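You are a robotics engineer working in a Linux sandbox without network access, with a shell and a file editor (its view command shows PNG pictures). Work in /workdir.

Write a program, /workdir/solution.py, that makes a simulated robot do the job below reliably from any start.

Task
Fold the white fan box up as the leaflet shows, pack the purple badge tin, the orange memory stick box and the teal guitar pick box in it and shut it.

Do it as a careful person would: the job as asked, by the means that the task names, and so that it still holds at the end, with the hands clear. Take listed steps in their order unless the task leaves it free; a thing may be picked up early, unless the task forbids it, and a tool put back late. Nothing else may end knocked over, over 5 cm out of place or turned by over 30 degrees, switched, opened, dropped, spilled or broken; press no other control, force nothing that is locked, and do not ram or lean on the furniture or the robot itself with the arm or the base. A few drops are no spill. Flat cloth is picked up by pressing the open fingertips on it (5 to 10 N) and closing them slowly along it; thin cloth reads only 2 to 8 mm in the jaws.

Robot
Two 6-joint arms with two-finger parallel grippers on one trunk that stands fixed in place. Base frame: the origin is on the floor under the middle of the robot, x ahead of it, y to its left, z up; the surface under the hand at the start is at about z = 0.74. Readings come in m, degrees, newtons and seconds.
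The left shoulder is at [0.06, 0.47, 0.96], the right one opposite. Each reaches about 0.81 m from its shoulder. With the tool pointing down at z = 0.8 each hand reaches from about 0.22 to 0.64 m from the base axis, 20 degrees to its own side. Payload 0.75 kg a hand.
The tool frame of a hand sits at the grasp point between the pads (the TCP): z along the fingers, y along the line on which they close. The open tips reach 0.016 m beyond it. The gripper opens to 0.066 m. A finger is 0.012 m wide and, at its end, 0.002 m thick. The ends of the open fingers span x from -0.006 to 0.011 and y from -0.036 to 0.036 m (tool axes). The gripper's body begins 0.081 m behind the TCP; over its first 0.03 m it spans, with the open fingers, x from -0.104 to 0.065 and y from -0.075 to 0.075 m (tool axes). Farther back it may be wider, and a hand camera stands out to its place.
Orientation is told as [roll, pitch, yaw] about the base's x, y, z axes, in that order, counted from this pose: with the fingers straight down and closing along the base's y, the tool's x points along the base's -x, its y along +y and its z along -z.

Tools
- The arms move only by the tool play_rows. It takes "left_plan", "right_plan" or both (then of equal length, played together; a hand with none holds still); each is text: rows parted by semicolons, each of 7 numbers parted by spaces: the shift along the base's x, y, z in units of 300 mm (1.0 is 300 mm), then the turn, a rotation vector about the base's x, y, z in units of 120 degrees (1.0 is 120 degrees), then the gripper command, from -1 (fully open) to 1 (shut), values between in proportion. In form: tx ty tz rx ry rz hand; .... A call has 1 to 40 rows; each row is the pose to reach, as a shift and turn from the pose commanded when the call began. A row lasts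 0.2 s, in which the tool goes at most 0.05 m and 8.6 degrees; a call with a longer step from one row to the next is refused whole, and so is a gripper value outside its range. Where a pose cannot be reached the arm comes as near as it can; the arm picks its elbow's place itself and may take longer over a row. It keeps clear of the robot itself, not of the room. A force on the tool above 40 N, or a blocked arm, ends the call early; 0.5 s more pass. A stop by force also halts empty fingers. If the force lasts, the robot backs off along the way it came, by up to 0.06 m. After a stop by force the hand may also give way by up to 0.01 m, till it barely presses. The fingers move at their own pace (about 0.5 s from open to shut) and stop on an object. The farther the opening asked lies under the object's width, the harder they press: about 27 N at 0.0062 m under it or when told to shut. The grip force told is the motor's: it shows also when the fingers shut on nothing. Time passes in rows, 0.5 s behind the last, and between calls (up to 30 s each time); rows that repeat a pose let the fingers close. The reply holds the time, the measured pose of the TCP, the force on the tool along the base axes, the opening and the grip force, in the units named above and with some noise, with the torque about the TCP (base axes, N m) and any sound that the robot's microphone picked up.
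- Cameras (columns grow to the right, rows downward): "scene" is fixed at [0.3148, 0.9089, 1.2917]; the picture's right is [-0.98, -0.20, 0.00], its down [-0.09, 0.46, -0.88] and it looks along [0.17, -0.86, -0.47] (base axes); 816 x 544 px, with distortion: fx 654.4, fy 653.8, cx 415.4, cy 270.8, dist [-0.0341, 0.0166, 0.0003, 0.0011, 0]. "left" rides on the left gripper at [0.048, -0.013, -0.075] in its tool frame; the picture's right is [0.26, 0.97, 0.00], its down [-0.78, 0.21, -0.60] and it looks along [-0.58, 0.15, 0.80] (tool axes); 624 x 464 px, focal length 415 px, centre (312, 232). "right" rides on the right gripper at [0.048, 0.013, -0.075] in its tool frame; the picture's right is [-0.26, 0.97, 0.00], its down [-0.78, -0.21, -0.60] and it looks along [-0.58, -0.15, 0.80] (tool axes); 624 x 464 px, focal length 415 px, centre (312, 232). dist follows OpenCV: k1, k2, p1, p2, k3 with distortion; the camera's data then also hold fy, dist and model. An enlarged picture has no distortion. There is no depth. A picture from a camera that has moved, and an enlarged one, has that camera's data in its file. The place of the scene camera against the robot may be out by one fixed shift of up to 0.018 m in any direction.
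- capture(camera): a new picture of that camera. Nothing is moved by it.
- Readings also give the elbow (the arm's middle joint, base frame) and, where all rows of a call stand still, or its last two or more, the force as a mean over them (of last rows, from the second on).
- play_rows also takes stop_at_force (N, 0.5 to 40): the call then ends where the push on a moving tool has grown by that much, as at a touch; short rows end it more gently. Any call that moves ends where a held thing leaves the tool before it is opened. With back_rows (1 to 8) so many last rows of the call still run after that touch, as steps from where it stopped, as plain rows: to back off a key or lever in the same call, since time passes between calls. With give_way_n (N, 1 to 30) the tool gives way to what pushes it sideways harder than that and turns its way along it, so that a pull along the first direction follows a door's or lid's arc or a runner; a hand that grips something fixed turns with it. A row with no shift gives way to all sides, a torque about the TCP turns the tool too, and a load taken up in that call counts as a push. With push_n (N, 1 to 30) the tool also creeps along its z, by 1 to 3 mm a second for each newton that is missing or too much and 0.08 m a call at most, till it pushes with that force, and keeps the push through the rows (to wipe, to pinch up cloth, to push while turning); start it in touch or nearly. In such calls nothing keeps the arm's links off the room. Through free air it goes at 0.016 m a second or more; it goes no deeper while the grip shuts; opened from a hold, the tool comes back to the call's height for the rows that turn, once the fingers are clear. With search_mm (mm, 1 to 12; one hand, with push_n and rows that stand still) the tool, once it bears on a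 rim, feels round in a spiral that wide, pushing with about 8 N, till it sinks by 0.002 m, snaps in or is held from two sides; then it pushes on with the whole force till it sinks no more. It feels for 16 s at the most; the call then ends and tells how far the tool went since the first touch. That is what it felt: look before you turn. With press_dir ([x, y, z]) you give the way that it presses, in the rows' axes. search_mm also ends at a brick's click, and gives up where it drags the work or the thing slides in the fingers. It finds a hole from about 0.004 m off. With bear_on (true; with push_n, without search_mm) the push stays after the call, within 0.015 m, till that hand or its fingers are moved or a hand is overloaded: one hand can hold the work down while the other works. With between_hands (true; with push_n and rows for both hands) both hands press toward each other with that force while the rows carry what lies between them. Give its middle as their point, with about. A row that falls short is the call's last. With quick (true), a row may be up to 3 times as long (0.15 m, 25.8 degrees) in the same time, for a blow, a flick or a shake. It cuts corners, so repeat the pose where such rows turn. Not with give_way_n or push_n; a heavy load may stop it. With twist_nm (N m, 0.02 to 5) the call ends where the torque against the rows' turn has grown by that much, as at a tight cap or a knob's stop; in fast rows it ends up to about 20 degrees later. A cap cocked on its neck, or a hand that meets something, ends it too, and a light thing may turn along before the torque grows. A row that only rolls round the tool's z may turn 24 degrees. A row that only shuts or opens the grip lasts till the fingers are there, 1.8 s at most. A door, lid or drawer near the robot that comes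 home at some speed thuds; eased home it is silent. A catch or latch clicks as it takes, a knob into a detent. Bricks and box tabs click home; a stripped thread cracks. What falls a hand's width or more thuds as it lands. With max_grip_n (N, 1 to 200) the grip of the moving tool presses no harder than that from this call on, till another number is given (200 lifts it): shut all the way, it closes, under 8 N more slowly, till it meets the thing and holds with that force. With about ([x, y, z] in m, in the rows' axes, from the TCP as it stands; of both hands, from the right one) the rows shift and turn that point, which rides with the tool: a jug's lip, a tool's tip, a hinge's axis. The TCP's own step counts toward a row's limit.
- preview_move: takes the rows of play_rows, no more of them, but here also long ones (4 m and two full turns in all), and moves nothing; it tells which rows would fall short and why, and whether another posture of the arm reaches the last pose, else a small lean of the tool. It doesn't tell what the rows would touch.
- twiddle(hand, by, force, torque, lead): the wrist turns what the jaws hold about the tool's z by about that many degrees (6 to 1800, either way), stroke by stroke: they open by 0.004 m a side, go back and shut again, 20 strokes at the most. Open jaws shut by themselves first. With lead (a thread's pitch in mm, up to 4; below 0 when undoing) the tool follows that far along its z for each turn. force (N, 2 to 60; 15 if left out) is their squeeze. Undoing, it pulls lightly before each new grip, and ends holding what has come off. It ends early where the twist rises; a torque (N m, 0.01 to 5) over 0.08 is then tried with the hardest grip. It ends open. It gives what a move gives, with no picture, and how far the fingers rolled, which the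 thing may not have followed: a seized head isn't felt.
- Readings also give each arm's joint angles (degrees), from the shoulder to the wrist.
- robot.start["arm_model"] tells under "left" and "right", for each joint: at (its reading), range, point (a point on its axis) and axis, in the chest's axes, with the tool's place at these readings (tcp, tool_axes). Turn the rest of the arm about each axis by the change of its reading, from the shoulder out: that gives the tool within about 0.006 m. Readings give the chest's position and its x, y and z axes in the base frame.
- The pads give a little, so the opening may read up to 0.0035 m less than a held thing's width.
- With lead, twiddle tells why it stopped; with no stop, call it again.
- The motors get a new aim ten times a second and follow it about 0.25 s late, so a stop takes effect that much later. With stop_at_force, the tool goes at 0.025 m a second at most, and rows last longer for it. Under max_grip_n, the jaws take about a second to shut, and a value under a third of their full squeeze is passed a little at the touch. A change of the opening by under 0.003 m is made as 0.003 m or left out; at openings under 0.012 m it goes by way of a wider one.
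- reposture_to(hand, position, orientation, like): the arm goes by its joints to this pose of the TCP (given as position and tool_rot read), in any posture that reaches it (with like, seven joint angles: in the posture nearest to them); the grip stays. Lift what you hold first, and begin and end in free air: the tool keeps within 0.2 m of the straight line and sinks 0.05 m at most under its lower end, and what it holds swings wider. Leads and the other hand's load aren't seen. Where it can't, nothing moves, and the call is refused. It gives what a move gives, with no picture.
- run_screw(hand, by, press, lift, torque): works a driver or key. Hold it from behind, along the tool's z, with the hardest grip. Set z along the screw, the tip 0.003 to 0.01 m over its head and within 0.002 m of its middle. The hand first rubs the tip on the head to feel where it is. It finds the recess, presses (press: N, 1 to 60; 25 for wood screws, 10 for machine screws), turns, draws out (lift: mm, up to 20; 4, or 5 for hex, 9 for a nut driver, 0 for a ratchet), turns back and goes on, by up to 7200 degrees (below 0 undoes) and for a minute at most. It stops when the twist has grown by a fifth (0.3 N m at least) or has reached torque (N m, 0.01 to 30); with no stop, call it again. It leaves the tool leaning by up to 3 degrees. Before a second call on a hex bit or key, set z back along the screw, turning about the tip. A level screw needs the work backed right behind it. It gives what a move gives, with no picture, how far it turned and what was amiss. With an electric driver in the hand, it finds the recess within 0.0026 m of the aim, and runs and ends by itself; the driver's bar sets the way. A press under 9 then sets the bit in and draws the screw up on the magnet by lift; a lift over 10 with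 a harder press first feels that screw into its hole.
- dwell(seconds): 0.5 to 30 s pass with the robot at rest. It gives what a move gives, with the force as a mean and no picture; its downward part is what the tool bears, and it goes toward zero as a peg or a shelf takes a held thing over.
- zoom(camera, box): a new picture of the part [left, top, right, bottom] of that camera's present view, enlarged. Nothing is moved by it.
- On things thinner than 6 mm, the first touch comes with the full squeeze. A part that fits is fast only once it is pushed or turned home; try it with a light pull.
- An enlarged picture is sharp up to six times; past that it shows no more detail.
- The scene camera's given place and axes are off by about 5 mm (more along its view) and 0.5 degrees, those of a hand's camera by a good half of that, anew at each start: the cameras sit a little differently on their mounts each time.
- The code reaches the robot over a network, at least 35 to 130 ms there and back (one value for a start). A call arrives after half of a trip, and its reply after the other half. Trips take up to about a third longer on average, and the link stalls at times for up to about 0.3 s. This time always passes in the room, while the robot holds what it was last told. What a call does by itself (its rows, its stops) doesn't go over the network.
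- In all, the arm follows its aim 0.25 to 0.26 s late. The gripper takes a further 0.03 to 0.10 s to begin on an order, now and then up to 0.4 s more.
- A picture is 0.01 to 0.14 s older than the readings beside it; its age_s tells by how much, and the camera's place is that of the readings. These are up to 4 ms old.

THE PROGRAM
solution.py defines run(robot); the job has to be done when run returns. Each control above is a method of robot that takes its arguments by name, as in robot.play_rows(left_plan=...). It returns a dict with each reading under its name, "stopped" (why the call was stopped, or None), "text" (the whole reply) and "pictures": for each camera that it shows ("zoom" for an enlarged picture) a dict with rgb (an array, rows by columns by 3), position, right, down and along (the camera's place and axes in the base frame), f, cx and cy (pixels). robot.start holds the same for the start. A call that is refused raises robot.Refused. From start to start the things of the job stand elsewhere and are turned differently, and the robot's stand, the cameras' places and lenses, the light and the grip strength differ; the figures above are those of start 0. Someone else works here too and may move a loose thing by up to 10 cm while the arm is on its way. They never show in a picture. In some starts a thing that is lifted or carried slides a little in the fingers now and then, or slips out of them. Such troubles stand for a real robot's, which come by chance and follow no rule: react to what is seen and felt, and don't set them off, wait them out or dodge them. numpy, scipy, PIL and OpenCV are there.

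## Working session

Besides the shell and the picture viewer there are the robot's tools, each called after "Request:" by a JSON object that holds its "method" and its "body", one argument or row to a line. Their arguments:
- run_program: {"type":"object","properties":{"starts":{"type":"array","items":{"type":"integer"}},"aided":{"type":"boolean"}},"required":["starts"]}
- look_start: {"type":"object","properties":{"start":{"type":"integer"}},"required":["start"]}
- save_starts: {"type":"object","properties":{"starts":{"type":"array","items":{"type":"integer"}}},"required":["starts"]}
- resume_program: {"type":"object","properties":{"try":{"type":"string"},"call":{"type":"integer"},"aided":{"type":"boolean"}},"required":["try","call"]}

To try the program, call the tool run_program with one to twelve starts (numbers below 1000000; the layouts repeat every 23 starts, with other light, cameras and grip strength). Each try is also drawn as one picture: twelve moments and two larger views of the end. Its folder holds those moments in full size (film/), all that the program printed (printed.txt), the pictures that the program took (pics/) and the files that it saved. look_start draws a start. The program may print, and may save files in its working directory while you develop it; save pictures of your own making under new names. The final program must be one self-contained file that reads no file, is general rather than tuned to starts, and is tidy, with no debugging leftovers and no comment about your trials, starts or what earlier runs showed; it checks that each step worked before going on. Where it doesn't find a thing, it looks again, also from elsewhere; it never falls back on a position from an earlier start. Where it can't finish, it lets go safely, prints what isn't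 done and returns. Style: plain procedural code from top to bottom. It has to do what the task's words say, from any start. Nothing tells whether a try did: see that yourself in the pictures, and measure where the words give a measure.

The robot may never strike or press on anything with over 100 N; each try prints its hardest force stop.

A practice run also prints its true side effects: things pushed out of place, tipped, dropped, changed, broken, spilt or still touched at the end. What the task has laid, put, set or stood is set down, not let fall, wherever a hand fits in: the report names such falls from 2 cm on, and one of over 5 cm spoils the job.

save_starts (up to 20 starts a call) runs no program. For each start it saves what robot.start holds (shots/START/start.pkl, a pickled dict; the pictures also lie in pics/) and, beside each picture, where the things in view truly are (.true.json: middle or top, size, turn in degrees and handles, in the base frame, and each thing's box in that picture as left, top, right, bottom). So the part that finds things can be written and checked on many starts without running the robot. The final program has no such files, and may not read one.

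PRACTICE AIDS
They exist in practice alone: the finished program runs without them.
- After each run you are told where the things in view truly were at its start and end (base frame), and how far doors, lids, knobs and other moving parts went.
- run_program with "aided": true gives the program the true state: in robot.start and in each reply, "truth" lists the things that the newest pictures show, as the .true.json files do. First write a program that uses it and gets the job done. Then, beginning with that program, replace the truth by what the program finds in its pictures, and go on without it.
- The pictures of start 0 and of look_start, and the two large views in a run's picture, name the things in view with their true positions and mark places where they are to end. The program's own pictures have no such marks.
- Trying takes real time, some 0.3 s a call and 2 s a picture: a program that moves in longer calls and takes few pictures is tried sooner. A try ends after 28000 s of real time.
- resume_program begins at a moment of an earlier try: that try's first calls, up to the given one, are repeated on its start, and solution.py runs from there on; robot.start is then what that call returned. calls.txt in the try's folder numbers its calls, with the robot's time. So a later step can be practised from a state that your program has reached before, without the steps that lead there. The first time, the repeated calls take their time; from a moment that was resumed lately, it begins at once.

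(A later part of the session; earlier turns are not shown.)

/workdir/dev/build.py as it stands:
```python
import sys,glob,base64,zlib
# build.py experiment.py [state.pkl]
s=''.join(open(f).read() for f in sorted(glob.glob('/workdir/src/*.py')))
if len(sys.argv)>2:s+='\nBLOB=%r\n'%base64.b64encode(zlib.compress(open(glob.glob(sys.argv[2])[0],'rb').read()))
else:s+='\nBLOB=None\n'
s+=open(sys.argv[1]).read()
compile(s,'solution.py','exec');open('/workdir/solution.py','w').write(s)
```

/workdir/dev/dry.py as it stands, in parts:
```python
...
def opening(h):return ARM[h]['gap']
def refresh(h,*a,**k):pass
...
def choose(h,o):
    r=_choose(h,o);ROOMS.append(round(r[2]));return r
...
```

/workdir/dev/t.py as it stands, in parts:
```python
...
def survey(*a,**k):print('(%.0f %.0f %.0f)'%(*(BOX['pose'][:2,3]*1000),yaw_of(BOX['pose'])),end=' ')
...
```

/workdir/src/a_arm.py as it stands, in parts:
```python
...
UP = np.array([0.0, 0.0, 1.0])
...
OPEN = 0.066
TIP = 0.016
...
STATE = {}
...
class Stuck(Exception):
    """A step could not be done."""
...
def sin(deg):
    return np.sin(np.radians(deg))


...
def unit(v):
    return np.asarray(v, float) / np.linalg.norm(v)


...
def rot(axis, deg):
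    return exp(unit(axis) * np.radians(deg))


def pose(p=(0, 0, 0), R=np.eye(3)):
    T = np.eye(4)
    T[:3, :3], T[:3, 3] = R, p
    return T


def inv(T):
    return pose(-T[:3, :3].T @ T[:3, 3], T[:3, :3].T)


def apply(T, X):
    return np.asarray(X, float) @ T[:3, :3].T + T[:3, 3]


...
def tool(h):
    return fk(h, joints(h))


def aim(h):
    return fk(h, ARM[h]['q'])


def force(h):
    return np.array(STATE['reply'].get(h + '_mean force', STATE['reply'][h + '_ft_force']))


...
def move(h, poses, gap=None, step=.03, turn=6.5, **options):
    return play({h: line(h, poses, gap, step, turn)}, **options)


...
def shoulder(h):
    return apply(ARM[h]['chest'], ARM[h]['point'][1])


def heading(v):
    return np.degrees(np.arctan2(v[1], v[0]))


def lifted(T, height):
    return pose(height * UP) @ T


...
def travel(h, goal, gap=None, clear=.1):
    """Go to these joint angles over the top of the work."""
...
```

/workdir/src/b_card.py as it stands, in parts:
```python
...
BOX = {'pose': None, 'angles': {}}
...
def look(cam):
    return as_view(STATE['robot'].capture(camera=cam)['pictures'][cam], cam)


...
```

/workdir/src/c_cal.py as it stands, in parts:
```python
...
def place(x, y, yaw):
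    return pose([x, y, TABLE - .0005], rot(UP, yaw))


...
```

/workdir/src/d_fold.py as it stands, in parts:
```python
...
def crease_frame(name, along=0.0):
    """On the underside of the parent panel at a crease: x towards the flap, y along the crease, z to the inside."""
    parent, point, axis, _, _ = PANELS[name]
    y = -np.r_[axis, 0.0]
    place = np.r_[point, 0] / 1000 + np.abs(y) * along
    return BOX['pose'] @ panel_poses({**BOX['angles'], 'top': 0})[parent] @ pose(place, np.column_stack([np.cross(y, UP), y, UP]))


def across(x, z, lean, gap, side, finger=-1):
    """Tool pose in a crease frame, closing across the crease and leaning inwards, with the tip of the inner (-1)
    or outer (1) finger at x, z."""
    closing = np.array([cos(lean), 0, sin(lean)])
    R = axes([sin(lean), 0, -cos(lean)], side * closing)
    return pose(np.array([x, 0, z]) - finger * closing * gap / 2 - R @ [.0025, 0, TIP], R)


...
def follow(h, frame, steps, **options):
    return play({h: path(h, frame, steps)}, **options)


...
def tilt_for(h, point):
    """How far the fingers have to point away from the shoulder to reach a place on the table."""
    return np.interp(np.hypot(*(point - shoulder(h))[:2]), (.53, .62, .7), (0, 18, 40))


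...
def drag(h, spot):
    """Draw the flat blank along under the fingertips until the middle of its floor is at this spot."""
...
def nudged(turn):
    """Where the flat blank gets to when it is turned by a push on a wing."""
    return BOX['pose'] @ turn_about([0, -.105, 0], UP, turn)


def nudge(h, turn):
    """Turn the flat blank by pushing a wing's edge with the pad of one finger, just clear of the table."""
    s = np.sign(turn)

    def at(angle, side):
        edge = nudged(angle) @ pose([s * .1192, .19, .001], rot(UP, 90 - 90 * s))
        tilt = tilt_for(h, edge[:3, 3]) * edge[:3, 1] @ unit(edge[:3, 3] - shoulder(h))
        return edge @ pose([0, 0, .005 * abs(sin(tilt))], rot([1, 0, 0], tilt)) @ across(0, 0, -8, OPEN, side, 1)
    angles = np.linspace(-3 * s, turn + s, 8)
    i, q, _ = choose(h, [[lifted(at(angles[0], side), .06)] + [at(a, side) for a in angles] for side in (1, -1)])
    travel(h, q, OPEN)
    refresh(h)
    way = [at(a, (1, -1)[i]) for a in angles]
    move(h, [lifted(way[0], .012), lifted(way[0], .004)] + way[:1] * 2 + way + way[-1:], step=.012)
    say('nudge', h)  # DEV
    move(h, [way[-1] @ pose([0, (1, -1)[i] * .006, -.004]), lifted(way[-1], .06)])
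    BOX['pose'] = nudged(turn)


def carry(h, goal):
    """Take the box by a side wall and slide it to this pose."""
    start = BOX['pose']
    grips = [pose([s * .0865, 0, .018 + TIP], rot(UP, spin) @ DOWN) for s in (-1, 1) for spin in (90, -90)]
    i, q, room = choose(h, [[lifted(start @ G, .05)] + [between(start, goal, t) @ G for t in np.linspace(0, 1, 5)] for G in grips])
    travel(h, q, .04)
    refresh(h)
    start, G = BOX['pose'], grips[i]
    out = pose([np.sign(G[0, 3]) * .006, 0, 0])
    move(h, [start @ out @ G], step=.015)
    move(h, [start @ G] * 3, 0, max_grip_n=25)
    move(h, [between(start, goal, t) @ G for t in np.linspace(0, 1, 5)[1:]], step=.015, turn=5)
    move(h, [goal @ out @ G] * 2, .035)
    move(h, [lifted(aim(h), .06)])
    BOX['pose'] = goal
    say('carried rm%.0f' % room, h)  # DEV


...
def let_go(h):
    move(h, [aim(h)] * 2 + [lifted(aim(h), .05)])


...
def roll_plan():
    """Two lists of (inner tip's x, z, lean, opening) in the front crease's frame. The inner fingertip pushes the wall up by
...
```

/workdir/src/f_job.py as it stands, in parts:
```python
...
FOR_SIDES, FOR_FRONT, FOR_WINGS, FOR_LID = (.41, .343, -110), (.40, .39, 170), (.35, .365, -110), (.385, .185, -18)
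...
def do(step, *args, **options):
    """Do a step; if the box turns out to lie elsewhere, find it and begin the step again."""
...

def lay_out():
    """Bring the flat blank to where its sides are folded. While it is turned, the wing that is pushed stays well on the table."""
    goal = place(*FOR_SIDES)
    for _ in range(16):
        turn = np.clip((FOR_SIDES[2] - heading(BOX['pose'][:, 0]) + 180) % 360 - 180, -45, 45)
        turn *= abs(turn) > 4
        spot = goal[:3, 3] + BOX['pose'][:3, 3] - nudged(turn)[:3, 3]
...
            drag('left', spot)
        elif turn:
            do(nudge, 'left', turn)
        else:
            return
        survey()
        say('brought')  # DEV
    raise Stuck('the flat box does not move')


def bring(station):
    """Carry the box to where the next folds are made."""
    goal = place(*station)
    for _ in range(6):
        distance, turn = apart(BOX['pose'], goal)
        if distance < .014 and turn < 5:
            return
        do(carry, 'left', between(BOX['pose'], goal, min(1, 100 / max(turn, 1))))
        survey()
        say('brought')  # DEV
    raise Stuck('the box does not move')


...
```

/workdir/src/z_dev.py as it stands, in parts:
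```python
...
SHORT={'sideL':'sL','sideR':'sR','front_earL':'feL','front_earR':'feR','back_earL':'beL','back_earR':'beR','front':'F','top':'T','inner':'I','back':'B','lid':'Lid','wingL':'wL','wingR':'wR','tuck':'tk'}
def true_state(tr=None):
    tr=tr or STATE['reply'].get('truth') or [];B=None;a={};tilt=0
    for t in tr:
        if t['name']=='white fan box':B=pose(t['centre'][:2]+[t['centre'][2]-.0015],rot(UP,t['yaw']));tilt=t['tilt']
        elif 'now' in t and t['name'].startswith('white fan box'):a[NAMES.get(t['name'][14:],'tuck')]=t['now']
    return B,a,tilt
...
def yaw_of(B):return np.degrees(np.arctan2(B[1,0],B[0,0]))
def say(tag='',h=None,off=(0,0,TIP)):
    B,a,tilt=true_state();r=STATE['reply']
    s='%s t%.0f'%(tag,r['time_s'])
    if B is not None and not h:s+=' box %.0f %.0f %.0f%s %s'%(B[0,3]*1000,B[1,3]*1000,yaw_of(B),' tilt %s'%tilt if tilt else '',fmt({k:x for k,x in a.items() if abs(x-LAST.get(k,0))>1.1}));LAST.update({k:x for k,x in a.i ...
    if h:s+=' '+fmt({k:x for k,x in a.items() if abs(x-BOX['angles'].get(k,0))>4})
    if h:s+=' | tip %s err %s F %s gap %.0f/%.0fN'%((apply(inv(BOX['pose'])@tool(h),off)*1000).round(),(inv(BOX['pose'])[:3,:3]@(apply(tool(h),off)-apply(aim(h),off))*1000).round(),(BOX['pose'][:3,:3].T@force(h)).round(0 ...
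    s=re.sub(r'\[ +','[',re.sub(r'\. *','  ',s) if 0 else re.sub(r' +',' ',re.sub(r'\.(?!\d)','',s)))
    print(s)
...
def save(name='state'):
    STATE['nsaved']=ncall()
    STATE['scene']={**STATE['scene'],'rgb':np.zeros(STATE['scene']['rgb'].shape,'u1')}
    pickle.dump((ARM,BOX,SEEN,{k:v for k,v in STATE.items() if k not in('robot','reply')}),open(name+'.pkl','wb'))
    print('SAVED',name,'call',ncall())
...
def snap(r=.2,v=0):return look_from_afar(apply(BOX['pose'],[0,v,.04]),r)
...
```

```bash
cd /workdir && head -30 runs/072_start0/printed.txt | cut -c1-150; cat > dev/m2.py <<'E'
def main(robot):
    h='left'
    def tr(tag):
        r=STATE['reply'];B,a,_=true_state(look(h) and None);print(tag,(apply(inv(B0)@tool(h),[0,side*.033,TIP])*1000).round(1),r['left_ft_force'],(apply(inv(T0),B[:3,3])*1000).round(0)[:2] if B is not None else '',round(yaw_of(B)) if B is not None else '')
    for z in (.001,.0025):
        B0=BOX['pose'];look(h);T0=true_state()[0];s=-1
        def at(angle, side):
            edge = nudged(angle) @ pose([s * .1192, .19, z], rot(UP, 90 - 90 * s))
            return edge @ across(0, 0, -8, OPEN, side, 1)
        angles=np.linspace(3,-9,7)
        i, q, _ = choose(h, [[lifted(at(angles[0], side), .06)] + [at(a, side) for a in angles] for side in (1, -1)])
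        side=(1,-1)[i];travel(h,q,OPEN);refresh(h);B0=BOX['pose']
        way=[at(a,side) for a in angles]
        move(h, [lifted(way[0], .012), lifted(way[0], .004)] + way[:1] * 2,step=.012);tr('down')
        for w in way[1:]:
            ok=move(h,[w],step=.005);tr('')
            if not ok:break
        let_go(h);survey()
E
python3 dev/build.py dev/m2.py 'runs/072_*/state.pkl'
```

```text
  sv 0.93 0.94 []  |pe -4 7 1.2
r1.00/1 nudge t83 | tip [-150 164 5] err [4 0 -1] F [3 8 -2] gap 66/0N
  sv 0.81 0.81 []  |pe 2 6 0.7
n t87 box 345 387 -35 
[-7.91  4.76] -1.4897962821661352
  sv 0.88 0.87 []  |pe 3 8 1.1
r1.00/1 nudge t109 | tip [-128 175 5] err [2 -1 -1] F [6 4 -3] gap 66/1N
  sv 0.70 0.70 []  |pe 6 3 0.6
n t113 box 308 355 3 
[-8.77  6.6 ] -1.5233409598066494
LOST 0.17
  sv 0.78 0.78 []  |pe 7 3 0.8
brought t128 box 467 359 15 
  sv 0.78 0.78 []  |pe 7 4 0.8
brought t138 box 504 348 16 
r0.79/1 ENDED stopped in row 12 (left hand): the force on the tool passed its limit 
nudge t145 | tip [-104 180 3] err [0 0 0] F [1 -1 7] gap 66/1N
ENDED stopped in row 4 (left hand): the force on the tool passed its limit a
LOST 0.02
  sv 0.78 0.78 []  |pe 6 6 0.5
brought t153 box 523 345 10 
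  sv 0.80 0.80 []  |pe 6 5 1.1
brought t164 box 496 351 8 
r0.80/1 ENDED stopped in row 12 (left hand): the force on the tool passed its limit 
nudge t171 | tip [-101 182 3] err [0 0 0] F [0 0 10] gap 66/1N
ENDED stopped in row 3 (left hand): the force on the tool passed its limit a
LOST 0.02
  sv 0.78 0.78 []  |pe 6 5 0.7
brought t179 box 497 351 8 
r0.77/0 ENDED stopped in row 12 (left hand): the force on the tool passed its limit 
```

Request:
{"method": "resume_program", "body": {
  "try": "runs/072_start0",
  "call": 222,
  "aided": true
}}

```text
start 0: the program ran to its end; ended at 381 s after 43 calls; force stops 23, the hardest at 55 N; side effects: none; picture: runs/073_start0/film.png
truly, at the start (base frame, m): white fan box middle [0.459, 0.238, 0.741], turned -75.0 degrees; purple badge tin middle [0.434, -0.022, 0.758], turned -180.0 degrees; white fan box inside top [0.46, 0.238, 0.743], turned -75.0 degrees; orange memory stick box middle [0.399, -0.094, 0.757], turned 161.0 degrees; teal guitar pick box middle [0.397, -0.174, 0.757], turned 177.0 degrees; brown goods board middle [0.408, -0.096, 0.744], turned 168.0 degrees; white fan box inner wall middle [0.32, 0.201, 0.741], turned to 0.0 degrees (shut 90.0, open 0.0); white fan box wall top middle [0.345, 0.208, 0.741], turned to -0.0 degrees (shut 90.0, open 0.0); white fan box right front ear middle [0.395, 0.108, 0.741], turned to -0.0 degrees (shut 90.0, open 0.0); white fan box front wall middle [0.37, 0.214, 0.741], turned to -0.0 degrees (shut 90.0, open 0.0); white fan box right side middle [0.486, 0.132, 0.741], turned to 0.0 degrees (shut 90.0, open 0.0); white fan box left front ear middle [0.34, 0.319, 0.741], turned to -0.0 degrees (shut 90.0, open 0.0); white fan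 box left side middle [0.431, 0.343, 0.741], turned to 0.0 degrees (shut 90.0, open 0.0); white fan box right back ear middle [0.574, 0.156, 0.741], turned to 0.0 degrees (shut 90.0, open 0.0); white fan box back wall middle [0.547, 0.261, 0.741], turned to -0.0 degrees (shut 90.0, open 0.0); white fan box left back ear middle [0.519, 0.366, 0.741], turned to 0.0 degrees (shut 90.0, open 0.0)
truly, at the end (base frame, m): white fan box middle [0.477, 0.369, 0.742], turned -17.0 degrees; purple badge tin middle [0.434, -0.022, 0.758], turned -180.0 degrees; white fan box inside top [0.477, 0.371, 0.743], turned -17.0 degrees; orange memory stick box middle [0.399, -0.094, 0.757], turned 161.0 degrees; teal guitar pick box middle [0.397, -0.174, 0.757], turned 177.0 degrees; white fan box left front ear middle [0.345, 0.312, 0.742], turned to 0.0 degrees (shut 90.0, open 0.0); white fan box front wall middle [0.449, 0.281, 0.742], turned to 0.0 degrees (shut 90.0, open 0.0); white fan box wall top middle [0.442, 0.257, 0.742], turned to 0.0 degrees (shut 90.0, open 0.0); white fan box inner wall middle [0.434, 0.232, 0.742], turned to 0.0 degrees (shut 90.0, open 0.0); white fan box left side middle [0.373, 0.402, 0.742], turned to 0.0 degrees (shut 90.0, open 0.0); white fan box right front ear middle [0.553, 0.246, 0.742], turned to 0.0 degrees (shut 90.0, open 0.0); white fan box right side middle [0.581, 0.336, 0.742], turned to 0.0 degrees (shut 90.0, open 0.0); white fan box left back ear middle [0.4, 0.488, 0.742], turned to 0.1 degrees (shut 90.0, open 0.0); white fan box back wall middle [0.504, 0.456, 0.742], turned to -0.0 degrees (shut 90.0, open 0.0); white fan box right back ear middle [0.608, 0.423, 0.742], turned to 0.1 degrees (shut 90.0, open 0.0); white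 fan box lid middle [0.53, 0.539, 0.742], turned to 0.0 degrees (shut 90.0, open 0.0)
truly, parts that move: white fan box inner wall turns from 90 (shut) to 0 (open) degrees: 0 at the start, 0 to 0 on the way, 0 at the end; white fan box wall top turns from 90 (shut) to 0 (open) degrees: -0 at the start, -0 to -0 on the way, 0 at the end; white fan box right front ear turns from 90 (shut) to 0 (open) degrees: -0 at the start, -0 to -0 on the way, 0 at the end; white fan box front wall turns from 90 (shut) to 0 (open) degrees: -0 at the start, -0 to -0 on the way, 0 at the end; white fan box right side turns from 90 (shut) to 0 (open) degrees: 0 at the start, 0 to 0.1 on the way, 0 at the end; white fan box left front ear turns from 90 (shut) to 0 (open) degrees: -0 at the start, -0 to -0 on the way, 0 at the end; white fan box left side turns from 90 (shut) to 0 (open) degrees: 0 at the start, 0 to 0 on the way, 0 at the end; white fan box right back ear turns from 90 (shut) to 0 (open) degrees: 0 at the start, 0 to 0.1 on the way, 0.1 at the end
r1.00/1 down [-134.6  185.     1. ] [-0.4, 0.2, 3.2] [0. 0.] -8
 [-125.   189.5    0.7] [-5.1, -2.1, 2.4] [0. 0.] -8
 [-120.2  192.1   -0.4] [-13.0, -2.5, 12.3] [0. 0.] -8
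 [-119.7  192.3   -0.6] [-23.8, -4.9, 20.2] [0. 0.] -8
ENDED stopped in row 3 (left hand): the force on the tool passed its limit a
 [-120.   192.    -0.2] [2.1, 0.9, 6.8] [0. 0.] -8
  sv 0.91 0.91 []  |pe 5 6 0.9
r1.00/0 down [-133.5  185.9    2.3] [0.2, 0.5, 3.7] [0. 0.] -8
 [-125.3  189.7    0.8] [-3.6, -2.1, 2.2] [0. 0.] -8
 [-114.3  194.7    0.9] [-5.2, -1.6, 2.2] [2. 0.] -9
 [-104.5  198.3    1.3] [-5.3, -0.9, 2.5] [ 5. -0.] -11
 [-93.2 202.1   1.6] [-4.5, -1.0, 1.9] [9. 0.] -13
 [-83.4 204.4   0.6] [-5.2, -1.9, 2.2] [12.  2.] -15
 [-70.8 206.5   1.9] [-5.3, -0.6, 2.3] [17.  2.] -17
LOST 0.29
  sv 0.84 0.84 []  |pe 4 7 0.3
SAVED state call 265
```

```bash
cd /workdir && python3 - <<'E'
p='src/d_fold.py';s=open(p).read()
old=s[s.index('def nudge(h'):s.index('def carry(h, goal):')]
new='''def nudge(h, turn, height):
    """Turn the flat blank by pushing a wing's edge with the pad of one finger, this far clear of the table.
    False if the fingertip caught on the table."""
    s = np.sign(turn)

    def at(angle, side):
        edge = nudged(angle) @ pose([s * .1192, .19, height], rot(UP, 90 - 90 * s))
        tilt = tilt_for(h, edge[:3, 3]) * edge[:3, 1] @ unit(edge[:3, 3] - shoulder(h))
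        return edge @ pose([0, 0, .004 * abs(sin(tilt))], rot([1, 0, 0], tilt)) @ across(0, 0, -8, OPEN, side, 1)
    angles = np.linspace(-3 * s, turn + 2 * s, 8)
    i, q, _ = choose(h, [[lifted(at(angles[0], side), .06)] + [at(a, side) for a in angles] for side in (1, -1)])
    travel(h, q, OPEN)
    refresh(h)
    way = [at(a, (1, -1)[i]) for a in angles]
    move(h, [lifted(way[0], .012), lifted(way[0], .004)] + way[:1] * 2, step=.012)
    free = move(h, way + way[-1:], step=.008, stop_at_force=24)
    say('nudge', h)  # DEV
    move(h, [aim(h) @ pose([0, (1, -1)[i] * .004, -.008]), lifted(aim(h), .06)])
    BOX['pose'] = nudged(turn * free)
    return free


'''
s=s.replace(old,new)
open(p,'w').write(s)
p='src/f_job.py';s=open(p).read()
old=s[s.index('def lay_out('):s.index('def bring(')]
new='''def lay_out():
    """Bring the flat blank to where its sides are folded. While it is turned, the wing that is pushed stays well on the table."""
    def to_turn():
        return (FOR_SIDES[2] - heading(BOX['pose'][:, 0]) + 180) % 360 - 180
    height = .0025
    for _ in range(24):
        before = to_turn()
        turn = np.clip(before, -45, 45) * (abs(before) > 4)
        spot = place(*FOR_SIDES)[:3, 3] + BOX['pose'][:3, 3] - nudged(turn)[:3, 3]
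        spot[0] = max(spot[0], .33 - BOX['pose'][0, :2] @ [np.sign(turn) * .135, .18])
        if np.linalg.norm(spot - BOX['pose'][:3, 3]) > (.025 if turn else .012):
            drag('left', spot)
            survey()
        elif turn:
            free = do(nudge, 'left', turn, height)
            survey()
            height += .0009 if not free else -.0007 if (before - to_turn()) / turn < .4 else 0
        else:
            return
        say('brought %.1f' % (height * 1000))  # DEV
    raise Stuck('the flat box does not move')


'''
s=s.replace(old,new)
open(p,'w').write(s)
E
cat > dev/m2.py <<'E'
def main(robot):
    lay_out()
E
python3 dev/build.py dev/m2.py 'runs/073_*/state.pkl'
```

```text
(no output)
```

Request:
{"method": "resume_program", "body": {
  "try": "runs/073_start0",
  "call": 265,
  "aided": true
}}

```text
start 0: the program ran to its end; ended at 456 s after 37 calls; force stops 1, the hardest at 40 N; side effects: none; picture: runs/074_start0/film.png
truly, at the start (base frame, m): white fan box middle [0.459, 0.238, 0.741], turned -75.0 degrees; purple badge tin middle [0.434, -0.022, 0.758], turned -180.0 degrees; white fan box inside top [0.46, 0.238, 0.743], turned -75.0 degrees; orange memory stick box middle [0.399, -0.094, 0.757], turned 161.0 degrees; teal guitar pick box middle [0.397, -0.174, 0.757], turned 177.0 degrees; brown goods board middle [0.408, -0.096, 0.744], turned 168.0 degrees; white fan box inner wall middle [0.32, 0.201, 0.741], turned to 0.0 degrees (shut 90.0, open 0.0); white fan box wall top middle [0.345, 0.208, 0.741], turned to -0.0 degrees (shut 90.0, open 0.0); white fan box right front ear middle [0.395, 0.108, 0.741], turned to -0.0 degrees (shut 90.0, open 0.0); white fan box front wall middle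 [0.37, 0.214, 0.741], turned to -0.0 degrees (shut 90.0, open 0.0); white fan box right side middle [0.486, 0.132, 0.741], turned to 0.0 degrees (shut 90.0, open 0.0); white fan box left front ear middle [0.34, 0.319, 0.741], turned to -0.0 degrees (shut 90.0, open 0.0); white fan box left side middle [0.431, 0.343, 0.741], turned to 0.0 degrees (shut 90.0, open 0.0); white fan box right back ear middle [0.574, 0.156, 0.741], turned to 0.0 degrees (shut 90.0, open 0.0); white fan box back wall middle [0.547, 0.261, 0.741], turned to -0.0 degrees (shut 90.0, open 0.0); white fan box left back ear middle [0.519, 0.366, 0.741], turned to 0.0 degrees (shut 90.0, open 0.0)
truly, at the end (base frame, m): white fan box middle [0.406, 0.336, 0.742], turned -113.0 degrees; purple badge tin middle [0.434, -0.022, 0.758], turned -180.0 degrees; white fan box inside top [0.408, 0.336, 0.743], turned -113.0 degrees; orange memory stick box middle [0.399, -0.094, 0.757], turned 161.0 degrees; teal guitar pick box middle [0.397, -0.174, 0.757], turned 177.0 degrees; white fan box front wall middle [0.322, 0.372, 0.742], turned to 0.0 degrees (shut 90.0, open 0.0); white fan box wall top middle [0.298, 0.382, 0.742], turned to 0.0 degrees (shut 90.0, open 0.0); white fan box inner wall middle [0.274, 0.392, 0.742], turned to 0.0 degrees (shut 90.0, open 0.0); white fan box right front ear middle [0.277, 0.272, 0.742], turned to 0.0 degrees (shut 90.0, open 0.0); white fan box right side middle [0.364, 0.236, 0.742], turned to 0.1 degrees (shut 90.0, open 0.0); white fan box left front ear middle [0.362, 0.473, 0.742], turned to 0.0 degrees (shut 90.0, open 0.0); white fan box left side middle [0.449, 0.437, 0.742], turned to 0.0 degrees (shut 90.0, open 0.0); white fan box back wall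 middle [0.491, 0.301, 0.742], turned to 0.0 degrees (shut 90.0, open 0.0); white fan box right back ear middle [0.448, 0.201, 0.742], turned to 0.1 degrees (shut 90.0, open 0.0); white fan box left back ear middle [0.533, 0.401, 0.742], turned to 0.1 degrees (shut 90.0, open 0.0); white fan box lid middle [0.571, 0.267, 0.742], turned to -0.0 degrees (shut 90.0, open 0.0)
truly, parts that move: white fan box inner wall turns from 90 (shut) to 0 (open) degrees: 0 at the start, 0 to 0 on the way, 0 at the end; white fan box wall top turns from 90 (shut) to 0 (open) degrees: -0 at the start, -0 to -0 on the way, 0 at the end; white fan box right front ear turns from 90 (shut) to 0 (open) degrees: -0 at the start, -0 to -0 on the way, 0 at the end; white fan box front wall turns from 90 (shut) to 0 (open) degrees: -0 at the start, -0 to -0 on the way, 0 at the end; white fan box right side turns from 90 (shut) to 0 (open) degrees: 0 at the start, 0 to 0.1 on the way, 0.1 at the end; white fan box left front ear turns from 90 (shut) to 0 (open) degrees: -0 at the start, -0 to -0 on the way, 0 at the end; white fan box left side turns from 90 (shut) to 0 (open) degrees: 0 at the start, 0 to 0 on the way, 0 at the end; white fan box right back ear turns from 90 (shut) to 0 (open) degrees: 0 at the start, 0 to 0.1 on the way, 0.1 at the end
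  sv 0.88 0.88 []  |pe 3 6 0.8
brought 2.5 t391 box 410 386 -21 
r1.00/0 nudge t410 | tip [156 161 7] err [-2 -0 -1] F [-9 -4 2] gap 66/0N
  sv 0.92 0.91 []  |pe -3 7 1.1
brought 2.5 t414 box 483 336 -69 
  sv 0.91 0.91 []  |pe -3 6 0.5
brought 2.5 t424 box 416 404 -71 
r0.96/2 nudge t442 | tip [131 176 6] err [-1 1 -2] F [-3 -6 3] gap 66/0N
  sv 0.90 0.90 []  |pe -7 3 0.9
brought 2.5 t446 box 425 326 -113 
  sv 0.88 0.88 []  |pe -7 4 1.0
brought 2.5 t456 box 406 336 -113 
SAVED state call 302
```

```bash
cd /workdir && sed -i 's/np.linspace(-3 \* s, turn + 2 \* s, 8)/np.linspace(-3 * s, turn, 8)/' src/d_fold.py; grep -c ENDED runs/074_start0/printed.txt; for r in 050 051 052 053 054; do echo == $r; grep -v '^SAVED' runs/${r}_*/printed.txt | cut -c1-150 | tail -24; done
```

```text
0
== 050
up t468 box 404 388 172 sL=82 sR=84 feL=90 feR=90 F=90 T=13 I=44 | tip [-1 -63 58] err [1 1 0] F [-7 -7 -3] gap 21/0N
press t469 box 404 388 172 feL=93 feR=93 F=91 T=24 I=68 | tip [-1 -58 54] err [1 1 -1] F [-2 -4 13] gap 22/4N
press t471 box 404 388 172 feR=97 T=32 I=78 | tip [-1 -57 51] err [1 -1 1] F [1 -5 22] gap 19/6N
press t472 box 404 388 172 T=34 | tip [-2 -56 50] err [0 -0 7] F [3 -4 21] gap 19/5N
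roll t474 box 404 388 172 sL=85 sR=85 feL=91 feR=91 beL=83 I=109 | tip [-8 -48 31] err [-5 -1 9] F [4 -3 27] gap 23/26N
shut t478 box 404 388 172 sL=88 sR=88 feL=90 feR=90 T=57 I=122 | tip [-5 -62 21] err [-2 1 1] F [-2 1 2] gap 8/28N
twist t479 box 404 388 172 T=60 I=120 | tip [-5 -62 19] err [-3 -2 -1] F [4 -3 11] gap 13/33N
open t482 box 404 388 172 sL=85 feL=84 feR=85 F=52 T=29 I=68 | tip [-1 -35 88] err [1 1 -2] F [1 0 -5] gap 60/0N
now t482 box 404 388 172 
== 051
start t414 box 404 388 172 sL=85 sR=86 feL=83 feR=84 T=12 I=43
down rm25 t418 box 404 388 172 | tip [1 -110 2] err [3 1 -1] F [7 2 20] gap 48/1N
shut t422 box 404 388 172 T=19 I=68 | tip [1 -112 2] err [3 -1 -1] F [-5 -4 12] gap 12/6N
lean 10 t424 box 404 388 172 T=29 I=74 | tip [0 -117 2] err [3 -4 -1] F [2 -3 18] gap 6/17N
lean 20 t425 box 404 388 172 T=33 I=79 | tip [0 -117 3] err [3 -5 -1] F [1 -3 24] gap 6/17N
lean 30 t426 box 404 388 172 T=41 I=83 | tip [0 -117 3] err [3 -5 -1] F [8 -4 23] gap 5/33N
lean 40 t427 box 404 388 172 T=51 | tip [0 -116 3] err [3 -5 -0] F [10 -3 28] gap 5/33N
lean 45 t428 box 404 388 172 T=55 I=85 | tip [-0 -116 3] err [2 -5 -0] F [8 -3 29] gap 5/33N
eased t431 box 404 388 172 T=27 I=49 | tip [-0 -114 2] err [2 -4 -1] F [9 -0 14] gap 20/0N
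rest t433 box 404 387 172 tilt 9 F=2 Lid=3 tk=2
== 052
start t414 box 404 388 172 sL=85 sR=86 feL=83 feR=84 T=12 I=43
down rm25 t418 box 404 388 172 | tip [1 -110 2] err [4 1 -1] F [5 1 21] gap 48/1N
shut t422 box 404 388 172 T=20 I=70 | tip [1 -110 2] err [4 0 -1] F [-5 -10 13] gap 12/10N
lean 10 t423 box 404 388 172 T=29 I=74 | tip [1 -116 2] err [4 -3 -1] F [2 -9 20] gap 6/26N
lean 30 t424 box 404 388 172 T=48 I=77 | tip [1 -116 3] err [3 -4 -0] F [10 -9 27] gap 5/33N
lean 45 t426 box 404 388 172 T=65 | tip [0 -116 3] err [3 -5 0] F [11 -8 32] gap 5/33N
eased t428 box 404 388 172 T=31 I=43 | tip [1 -112 2] err [3 -2 -1] F [7 -0 8] gap 35/0N
rest t430 box 404 388 172 
down rm25 t435 box 404 388 172 | tip [-1 -110 2] err [1 0 -1] F [2 0 22] gap 36/1N
shut t438 box 404 388 172 T=39 I=52 | tip [-1 -110 2] err [1 2 -1] F [-5 -9 13] gap 11/5N
lean 10 t440 box 404 388 172 T=56 | tip [-2 -115 3] err [1 -2 -1] F [1 -7 20] gap 5/15N
lean 30 t442 box 404 388 172 T=77 | tip [-2 -115 3] err [1 -3 -1] F [11 -7 29] gap 4/33N
lean 45 t443 box 404 388 172 T=91 | tip [-2 -114 3] err [0 -3 -1] F [9 -8 29] gap 4/33N
eased t446 box 404 388 172 T=45 I=43 | tip [-2 -113 2] err [0 -3 -1] F [5 -0 12] gap 36/0N
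rest t447 box 404 388 172 
down rm25 t452 box 404 388 172 | tip [-1 -110 2] err [2 1 -1] F [5 1 22] gap 22/0N
shut t456 box 404 388 172 T=48 | tip [-1 -110 2] err [2 2 -1] F [-2 -7 16] gap 10/4N
lean 10 t458 box 404 388 172 T=71 I=37 | tip [-1 -114 2] err [2 -0 -1] F [-5 -8 14] gap 4/16N
lean 30 t460 box 404 388 172 T=83 I=46 | tip [-1 -114 3] err [2 -2 -1] F [7 -8 24] gap 4/33N
lean 45 t461 box 404 388 172 T=91 I=53 | tip [-1 -114 3] err [1 -3 -0] F [7 -9 29] gap 4/33N
eased t464 box 404 388 172 T=47 I=43 | tip [-1 -111 2] err [1 -2 -1] F [5 -1 9] gap 36/0N
rest t465 box 404 388 172 
== 053
F 6>56 rm25 an10 (59/9) t458 box 404 388 172 sL=85 sR=86 feL=90 feR=85 F=46 T=78 I=37 | tip [-1 -61 4] err [1 -1 -1] F [8 -6 27] gap 52/8N
F 24>72 rm25 an10 (54/6) t473 box 404 388 172 feL=85 F=63 T=60 I=40 | tip [-2 -62 5] err [1 -2 -0] F [6 -6 25] gap 45/9N
F 35>76 rm25 an13 (51/4) t488 box 404 388 172 sL=82 sR=84 feL=89 feR=89 F=85 T=46 | tip [-1 -53 4] err [1 5 -1] F [9 -1 22] gap 38/0N
now t494 box 404 388 172 feL=83 feR=84 F=42
up t501 box 404 388 172 sL=87 sR=85 feL=89 feR=88 F=81 T=55 I=50 | tip [-1 -58 52] err [2 -1 -1] F [-5 -6 1] gap 24/2N
press t502 box 404 388 172 sR=87 F=87 T=73 I=62 | tip [-1 -54 41] err [2 -1 -1] F [-5 -4 3] gap 22/2N
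roll t505 box 404 388 172 sL=89 sR=89 feL=91 feR=91 F=89 T=83 I=75 | tip [-2 -49 18] err [1 -1 -1] F [-4 -2 6] gap 23/2N
shut t508 box 404 388 172 T=71 I=109 | tip [-2 -62 18] err [1 -0 -1] F [1 0 -0] gap 9/33N
ease t509 box 404 388 172 tilt 1 | tip [-2 -62 19] err [1 -0 0] F [1 -1 -3] gap 9/17N
ease t511 box 404 388 172 feL=90 feR=90 | tip [-2 -62 20] err [0 -1 -0] F [-4 -2 2] gap 9/9N
ease t512 box 404 388 172 I=107 | tip [-2 -61 19] err [0 -0 0] F [5 0 -1] gap 11/3N
open t515 box 404 388 172 sL=86 sR=87 feL=84 feR=85 F=52 T=46 I=62 | tip [-1 -35 87] err [2 2 -3] F [0 0 -6] gap 60/0N
now t515 box 404 388 172 
== 054
start t501 box 405 388 172 sL=88 sR=88 feL=90 feR=90 F=90 T=73 I=106 | tip [-1 -65 18] err [0 -0 -1] F [-1 1 -4] gap 60/0N
out t502 box 405 388 172 beL=83 beR=83 | tip [-0 -66 84] err [1 -1 -4] F [0 -0 -4] gap 60/0N
TEXT heard: click, click
home t511 box 406 388 172 T=81 I=98 | tip [1 -61 49] err [0 1 1] F [3 1 16] gap 66/0N
home t512 box 406 388 172 T=82 I=97 | tip [1 -61 48] err [0 1 0] F [-0 1 22] gap 66/0N
home t514 box 406 388 172 T=86 I=93 | tip [1 -61 48] err [-0 0 -0] F [-2 -1 25] gap 66/0N
now t515 box 405 388 172 T=88 I=91
```

```bash
cd /workdir && ls runs | tail -30 | tr '\n' ' '; echo; cat runs/054_*/printed.txt | cut -c1-170; tail -22 runs/054_*/solution.py | cut -c1-220 | grep -v BLOB; tail -20 runs/054_*/calls.txt | tr '\n' ';'
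```

```text
045_start19 046_start19 047_start19 048_start19 049_start19 050_start19 051_start19 052_start19 053_start19 054_start19 055_start19 056_start19 057_start19 058_start19 059_start19 060_start19 061_start19 062_start19 063_start19 064_start0 065_start0 066_start0 067_start0 068_start0 069_start0 070_start0 071_start0 072_start0 073_start0 074_start0 
start t501 box 405 388 172 sL=88 sR=88 feL=90 feR=90 F=90 T=73 I=106 | tip [-1 -65 18] err [0 -0 -1] F [-1 1 -4] gap 60/0N
out t502 box 405 388 172 beL=83 beR=83 | tip [-0 -66 84] err [1 -1 -4] F [0 -0 -4] gap 60/0N
TEXT heard: click, click
home t511 box 406 388 172 T=81 I=98 | tip [1 -61 49] err [0 1 1] F [3 1 16] gap 66/0N
home t512 box 406 388 172 T=82 I=97 | tip [1 -61 48] err [0 1 0] F [-0 1 22] gap 66/0N
home t514 box 406 388 172 T=86 I=93 | tip [1 -61 48] err [-0 0 -0] F [-2 -1 25] gap 66/0N
now t515 box 405 388 172 T=88 I=91
SAVED state call 355
    try:main(robot)
    finally:save();save_views()

def body_gap(ql,qr,gl=.03,gr=.03):
    from scipy.spatial import cKDTree
    def cloud(h,q,g):
        out=[];rng=np.random.default_rng(0)
        for b in arm_bodies(h,q,g):
            i=rng.integers(0,len(b),(600,3));w=rng.dirichlet([.4]*3,600);out.append(np.vstack([b,(b[i]*w[...,None]).sum(1)]))
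        return np.vstack(out)
    return cKDTree(cloud('left',ql,gl)).query(cloud('right',qr,gr))[0].min()

def rewind(n,hs=('left',)):
    STATE['n0']=n
    for h in hs:ARM[h].update(q=joints(h),sent=read_pose(h),lost=True,push=np.zeros(3),gap=opening(h))

def main(robot):
    h='left';truth_all();say('start',h)
    move(h,[lifted(tool(h),.07)])
    say('out',h)
    press_home(h);truth_all();say('now')
336 498.6 s zoom;337 499.7 s play_rows;338 499.8 s zoom;339 500.8 s play_rows;340 501.0 s zoom;341 501.1 s zoom;342 502.4 s play_rows;343 505.6 s play_rows;344 506.5 s reposture_to;345 507.3 s play_rows;346 507.4 s capture;347 509.2 s play_rows;348 510.6 s play_rows;349 510.7 s zoom;350 512.2 s play_rows;351 512.3 s zoom;352 513.8 s play_rows;353 513.9 s zoom;354 515.4 s play_rows;355 515.5 s zoom;
```

```bash
cd /workdir && for r in 044 045 046 047 048 049; do echo == $r; grep -v '^SAVED' runs/${r}_*/printed.txt | cut -c1-150 | tail -14; done; head -3 runs/054_*/calls.txt; sed -n 325,336p runs/054_*/calls.txt | tr '\n' ';'; echo; sed -n 325,350p runs/053_*/calls.txt | tr '\n' ';'
```

```text
== 044
up t470 box 404 388 172 tilt 1 feL=98 feR=101 F=92 T=15 | tip [-1 -64 56] err [2 -8 1] F [-6 -9 -2] gap 17/0N
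press t471 box 404 388 172 sL=81 feL=104 feR=108 T=22 I=45 | tip [-2 -63 55] err [1 -7 1] F [6 -5 16] gap 18/3N
press t472 box 404 388 172 feL=108 feR=116 F=93 T=38 I=53 | tip [-2 -60 53] err [1 -5 5] F [10 -5 29] gap 19/7N
ENDED stopped in row 2 (left hand): the force on the tool passed its limit a
press t474 box 404 388 172 feL=94 feR=93 F=90 T=40 | tip [-2 -60 52] err [0 0 0] F [1 -1 5] gap 21/2N
roll t475 box 407 388 171 sL=82 feL=96 feR=97 T=43 I=59 | tip [-1 -58 51] err [-2 -4 13] F [6 -6 29] gap 19/7N
ENDED stopped in row 2 (left hand): the force on the tool passed its limit a
roll t477 box 407 388 171 feL=94 feR=93 T=36 I=58 | tip [-1 -59 53] err [0 0 0] F [6 2 8] gap 15/1N
roll t479 box 408 387 171 sL=89 sR=89 feL=90 feR=90 F=88 T=85 I=79 | tip [-2 -58 33] err [-5 -0 4] F [-4 -2 12] gap 13/9N
roll t480 box 408 387 171 | tip [-3 -58 31] err [-5 2 7] F [-2 -1 17] gap 13/33N
shut t481 box 408 387 171 | tip [-3 -58 31] err [-5 2 7] F [1 -1 16] gap 13/33N
open t482 box 408 390 172 T=84 | tip [-2 -52 20] err [-3 1 1] F [-1 -1 6] gap 18/3N
open t484 box 408 390 172 sL=86 sR=87 feL=84 feR=85 F=54 T=47 I=44 | tip [-1 -34 20] err [-3 -1 1] F [-5 1 -5] gap 60/0N
now t484 box 408 390 172 
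== 045
press t469 box 404 388 172 T=17 I=59 | tip [-1 -57 57] err [1 1 1] F [-1 -5 16] gap 15/2N
press t470 box 404 388 172 I=61 | tip [-2 -57 55] err [1 0 9] F [5 -4 35] gap 15/0N
ENDED stopped in row 2 (left hand): the force on the tool passed its limit a
press t472 box 405 388 172 I=57 | tip [-1 -56 58] err [0 0 0] F [3 1 4] gap 19/0N
roll t473 box 407 388 171 feL=92 feR=93 T=27 I=92 | tip [-5 -49 45] err [-6 1 14] F [2 -3 18] gap 21/3N
roll t475 box 407 388 171 sL=84 feR=92 beL=83 T=30 I=105 | tip [-7 -45 34] err [-8 1 12] F [4 -1 26] gap 26/5N
shut t476 box 407 388 171 sL=85 sR=85 feL=91 T=32 I=112 | tip [-7 -49 33] err [-8 3 10] F [4 0 11] gap 21/18N
shut t478 box 407 388 171 sL=87 sR=87 feL=90 feR=90 T=38 I=123 | tip [-7 -56 33] err [-8 3 10] F [6 0 9] gap 14/9N
shut t479 box 407 388 171 T=42 | tip [-7 -58 33] err [-8 3 10] F [3 1 9] gap 12/27N
shut t480 box 407 388 171 T=46 | tip [-7 -59 33] err [-8 2 10] F [4 -0 8] gap 11/24N
open t482 box 407 389 171 T=43 | tip [-5 -56 24] err [-6 1 5] F [1 2 7] gap 13/10N
open t483 box 407 392 171 T=36 I=122 | tip [-5 -51 24] err [-5 0 4] F [1 0 5] gap 18/2N
open t485 box 406 392 172 sL=86 feL=85 feR=86 F=59 T=21 I=71 | tip [-3 -32 22] err [-2 -1 3] F [-2 1 3] gap 60/1N
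now t485 box 406 392 172 
== 046
press t469 box 404 388 172 feL=93 feR=93 T=25 I=74 | tip [-1 -54 52] err [1 2 -1] F [-2 -3 10] gap 24/2N
ENDED stopped in row 2 (left hand): the held thing left the tool; the comman
press t471 box 404 388 172 feL=89 feR=89 F=85 T=19 I=86 | tip [-2 -52 51] err [0 0 0] F [2 0 2] gap 29/1N
press t473 box 405 388 172 sL=84 F=89 T=22 I=109 | tip [-3 -53 42] err [-1 1 2] F [-2 -3 2] gap 21/10N
roll t475 box 406 387 172 sL=85 sR=85 T=26 I=117 | tip [-4 -51 36] err [-3 1 5] F [-7 -4 -1] gap 19/25N
roll t476 box 405 387 172 feL=91 feR=91 F=91 I=120 | tip [-5 -45 27] err [-4 1 5] F [1 -2 9] gap 25/4N
shut t478 box 405 386 172 sL=86 sR=86 T=30 I=124 | tip [-5 -52 28] err [-4 4 5] F [4 -0 -0] gap 19/5N
shut t480 box 405 386 172 T=38 | tip [-5 -56 28] err [-4 5 5] F [-0 0 0] gap 14/16N
shut t481 box 405 386 172 T=48 | tip [-5 -60 28] err [-4 4 5] F [1 0 2] gap 10/33N
shut t482 box 405 386 172 T=56 I=123 | tip [-5 -62 28] err [-4 3 5] F [1 -1 0] gap 8/33N
open t483 box 406 387 172 T=50 I=124 | tip [-5 -60 25] err [-5 1 6] F [4 1 8] gap 10/23N
open t484 box 407 391 172 feL=90 feR=90 F=89 T=43 I=114 | tip [-4 -50 23] err [-4 1 4] F [-3 -0 3] gap 20/1N
open t486 box 406 391 172 feL=85 feR=86 F=58 T=26 I=73 | tip [-3 -33 22] err [-3 -1 3] F [-2 -0 3] gap 60/0N
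now t486 box 406 391 172 
== 047
wide t483 box 405 391 172 sL=88 sR=89 feL=90 feR=90 F=89 T=81 I=72 | tip [-1 -45 18] err [1 -2 -0] F [-1 -0 6] gap 26/1N
shut t484 box 404 389 172 T=83 I=79 | tip [-2 -50 17] err [1 -0 -1] F [4 0 0] gap 21/2N
shut t485 box 404 389 172 T=82 I=84 | tip [-2 -53 17] err [1 1 -1] F [4 -0 -1] gap 18/7N
ENDED stopped in row 2 (left hand): the held thing left the tool; the commanded pose is now the measured one
shut t486 box 404 388 172 F=90 T=71 I=107 | tip [-2 -59 18] err [0 0 0] F [3 0 -1] gap 12/3N
shut t488 box 405 389 172 I=110 | tip [-2 -61 19] err [0 0 -0] F [1 2 -1] gap 9/8N
shut t489 box 405 389 171 tilt 1 T=69 | tip [-1 -61 20] err [-0 1 0] F [6 1 3] gap 9/19N
shut t490 box 405 390 172 tilt 1 | tip [-2 -60 19] err [-1 0 -0] F [-4 0 4] gap 9/20N
open t492 box 405 390 172 I=105 | tip [-1 -58 18] err [1 -1 -1] F [5 2 2] gap 12/2N
open t493 box 405 393 172 F=88 T=67 I=95 | tip [-2 -51 19] err [1 -1 -0] F [-6 0 -5] gap 20/1N
open t494 box 404 389 172 sL=86 sR=87 feL=84 feR=85 F=54 T=47 I=63 | tip [-2 -34 19] err [1 -0 -0] F [-6 -1 -3] gap 60/0N
== 048
    {'front': 90.5, 'top': 69.3, 'inner': 110.7}
down t492 box 405 390 172 tilt 1 sL=88 sR=88 feL=90 feR=90 F=91 T=74 I=106 | tip [-2 -61 19] err [-0 -1 0] F [-1 -1 7] gap 10/33N
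    {'front': 90.6, 'top': 73.8, 'inner': 106.5}
down t494 box 405 390 172 tilt 2 T=76 I=104 | tip [-2 -60 19] err [0 -1 2] F [6 -1 9] gap 11/33N
    {'front': 90.6, 'top': 76.0, 'inner': 104.4}
down t495 box 405 390 172 T=72 I=108 | tip [-2 -60 18] err [0 0 -0] F [-2 -0 6] gap 9/34N
    {'front': 90.5, 'top': 71.9, 'inner': 108.3}
down t496 box 405 390 172 | tip [-2 -61 17] err [-0 -0 3] F [6 -1 32] gap 9/33N
    {'front': 90.5, 'top': 72.1, 'inner': 108.1}
down t497 box 405 390 172 T=73 I=107 | tip [-2 -61 17] err [-0 -0 5] F [9 -0 36] gap 9/33N
    {'front': 90.5, 'top': 73.1, 'inner': 107.1}
open t498 box 405 388 172 I=106 | tip [-0 -60 18] err [1 -1 -1] F [1 0 -5] gap 12/0N
open t500 box 405 388 172 | tip [-1 -55 18] err [0 -0 -1] F [-6 -0 -4] gap 20/0N
open t501 box 405 388 172 | tip [-1 -35 18] err [0 -0 -1] F [-1 -1 -5] gap 60/0N
== 049
down 0 t534 box 410 389 172 sL=88 sR=88 feL=90 feR=90 F=91 T=58 I=121 | tip [-3 -63 29] err [-1 -1 4] F [-1 -1 13] gap 8/33N
down 6 t535 box 410 389 172 | tip [-3 -63 28] err [-1 -2 4] F [2 -0 27] gap 8/33N
down 12 t536 box 410 389 172 T=60 I=120 | tip [-2 -63 27] err [-1 -1 3] F [1 -2 25] gap 10/33N
down 18 t538 box 410 389 172 | tip [-3 -63 25] err [-1 -1 3] F [8 -1 23] gap 12/34N
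down 24 t539 box 410 389 172 | tip [-3 -63 24] err [-1 -1 2] F [8 -1 24] gap 14/33N
ENDED stopped in row 5 (left hand): the held thing left the tool; the commanded pose is now the measured one
down 0 t541 box 410 390 172 T=51 | tip [-2 -58 27] err [0 0 0] F [-1 0 2] gap 12/2N
down -8 t542 box 410 390 172 tilt 6 T=57 I=122 Lid=-4 | tip [-2 -64 20] err [-0 -4 0] F [6 -0 15] gap 8/32N
down 0 t544 box 410 390 172 T=59 I=120 Lid=-0 | tip [-2 -61 26] err [-0 -1 0] F [-6 -1 8] gap 8/32N
down 8 t545 box 410 390 172 | tip [-2 -62 25] err [-1 -1 -0] F [-1 -1 18] gap 9/33N
down 16 t546 box 410 390 172 | tip [-2 -62 23] err [-1 -1 -0] F [8 -1 20] gap 12/33N
open t548 box 411 394 172 T=44 I=118 | tip [-2 -51 17] err [-1 -1 -2] F [4 1 2] gap 19/1N
open t550 box 410 394 172 sL=86 feL=85 feR=86 F=61 T=31 I=83 | tip [-1 -30 18] err [2 -0 -1] F [-6 -2 -5] gap 60/0N
1 0.8 s reposture_to
2 1.6 s reposture_to
3 3.9 s play_rows
325 492.4 s play_rows;326 492.5 s zoom;327 493.5 s play_rows;328 493.7 s zoom;329 494.9 s play_rows;330 495.0 s zoom;331 496.1 s play_rows;332 496.2 s zoom;333 497.3 s play_rows;334 497.4 s zoom;335 498.5 s play_rows;336 498.6 s zoom;
325 515.3 s zoom;326 515.4 s zoom;
```

```bash
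cd /workdir && cat >> src/z_dev.py <<'E'
def trace(tag,h,side,names=('front','top','inner'),frame=None):
    B,a,tilt=true_state();F=frame if frame is not None else crease_frame('front')
    p=apply(inv(F)@tool(h),[0,-side*opening(h)/2,TIP])*1000;f=F[:3,:3].T@force(h)
    print(tag,' '.join('%s=%.0f'%(SHORT[k],a[k]) for k in names if k in a),'tip %.1f %.1f lean %.0f gap %.1f/%.0f F %.0f %.0f'%(p[0],p[2],np.degrees(np.arcsin((inv(F)@tool(h))[0,2])),opening(h)*1000,STATE['reply'][h+'_grip_force'],f[0],f[2]))
E
cat > dev/m2.py <<'E'
def main(robot):
    h='left'
    raising, rolling = roll_plan()
    x, z, lean, gap = raising[0]
    frame = crease_frame('front')
    i, q, room = choose(h, [[frame @ across(x + .015, z + .04, lean, gap, side)]
                            + [frame @ across(*s, side) for s in (raising + rolling)[::2]] for side in (1, -1)])
    side = (1, -1)[i]
    travel(h, q, gap);refresh(h);frame = crease_frame('front');print()
    N=('front','top','inner','sideL','front_earL')
    raising, rolling = ([(across(*s, side), s[3]) for s in steps] for steps in roll_plan())
    follow(h, frame, raising[:1], max_grip_n=200)
    follow(h, frame, raising[1:6], push=-2 * frame[:3, 0] - 2 * UP);trace('up',h,side,N)
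    follow(h, frame, raising[6:], push=-2 * frame[:3, 0] - 2 * UP);trace('up',h,side,N);save('up')
    for k,r in enumerate(rolling):
        follow(h, frame, [r]*2, push=-1 * frame[:3, 0] - (6 if k<3 else 2) * UP);trace('roll',h,side,N)
    snap(.1,-.05)
    for gap in (.019,.015,.012):
        follow(h, frame, [(across(.002, .02, 5, gap, side, 1), gap)]*2);trace('shut',h,side,N)
    snap(.1,-.05);look(h)
E
python3 dev/build.py dev/m2.py 'runs/067_*/s3.pkl'
```

```text
(no output)
```

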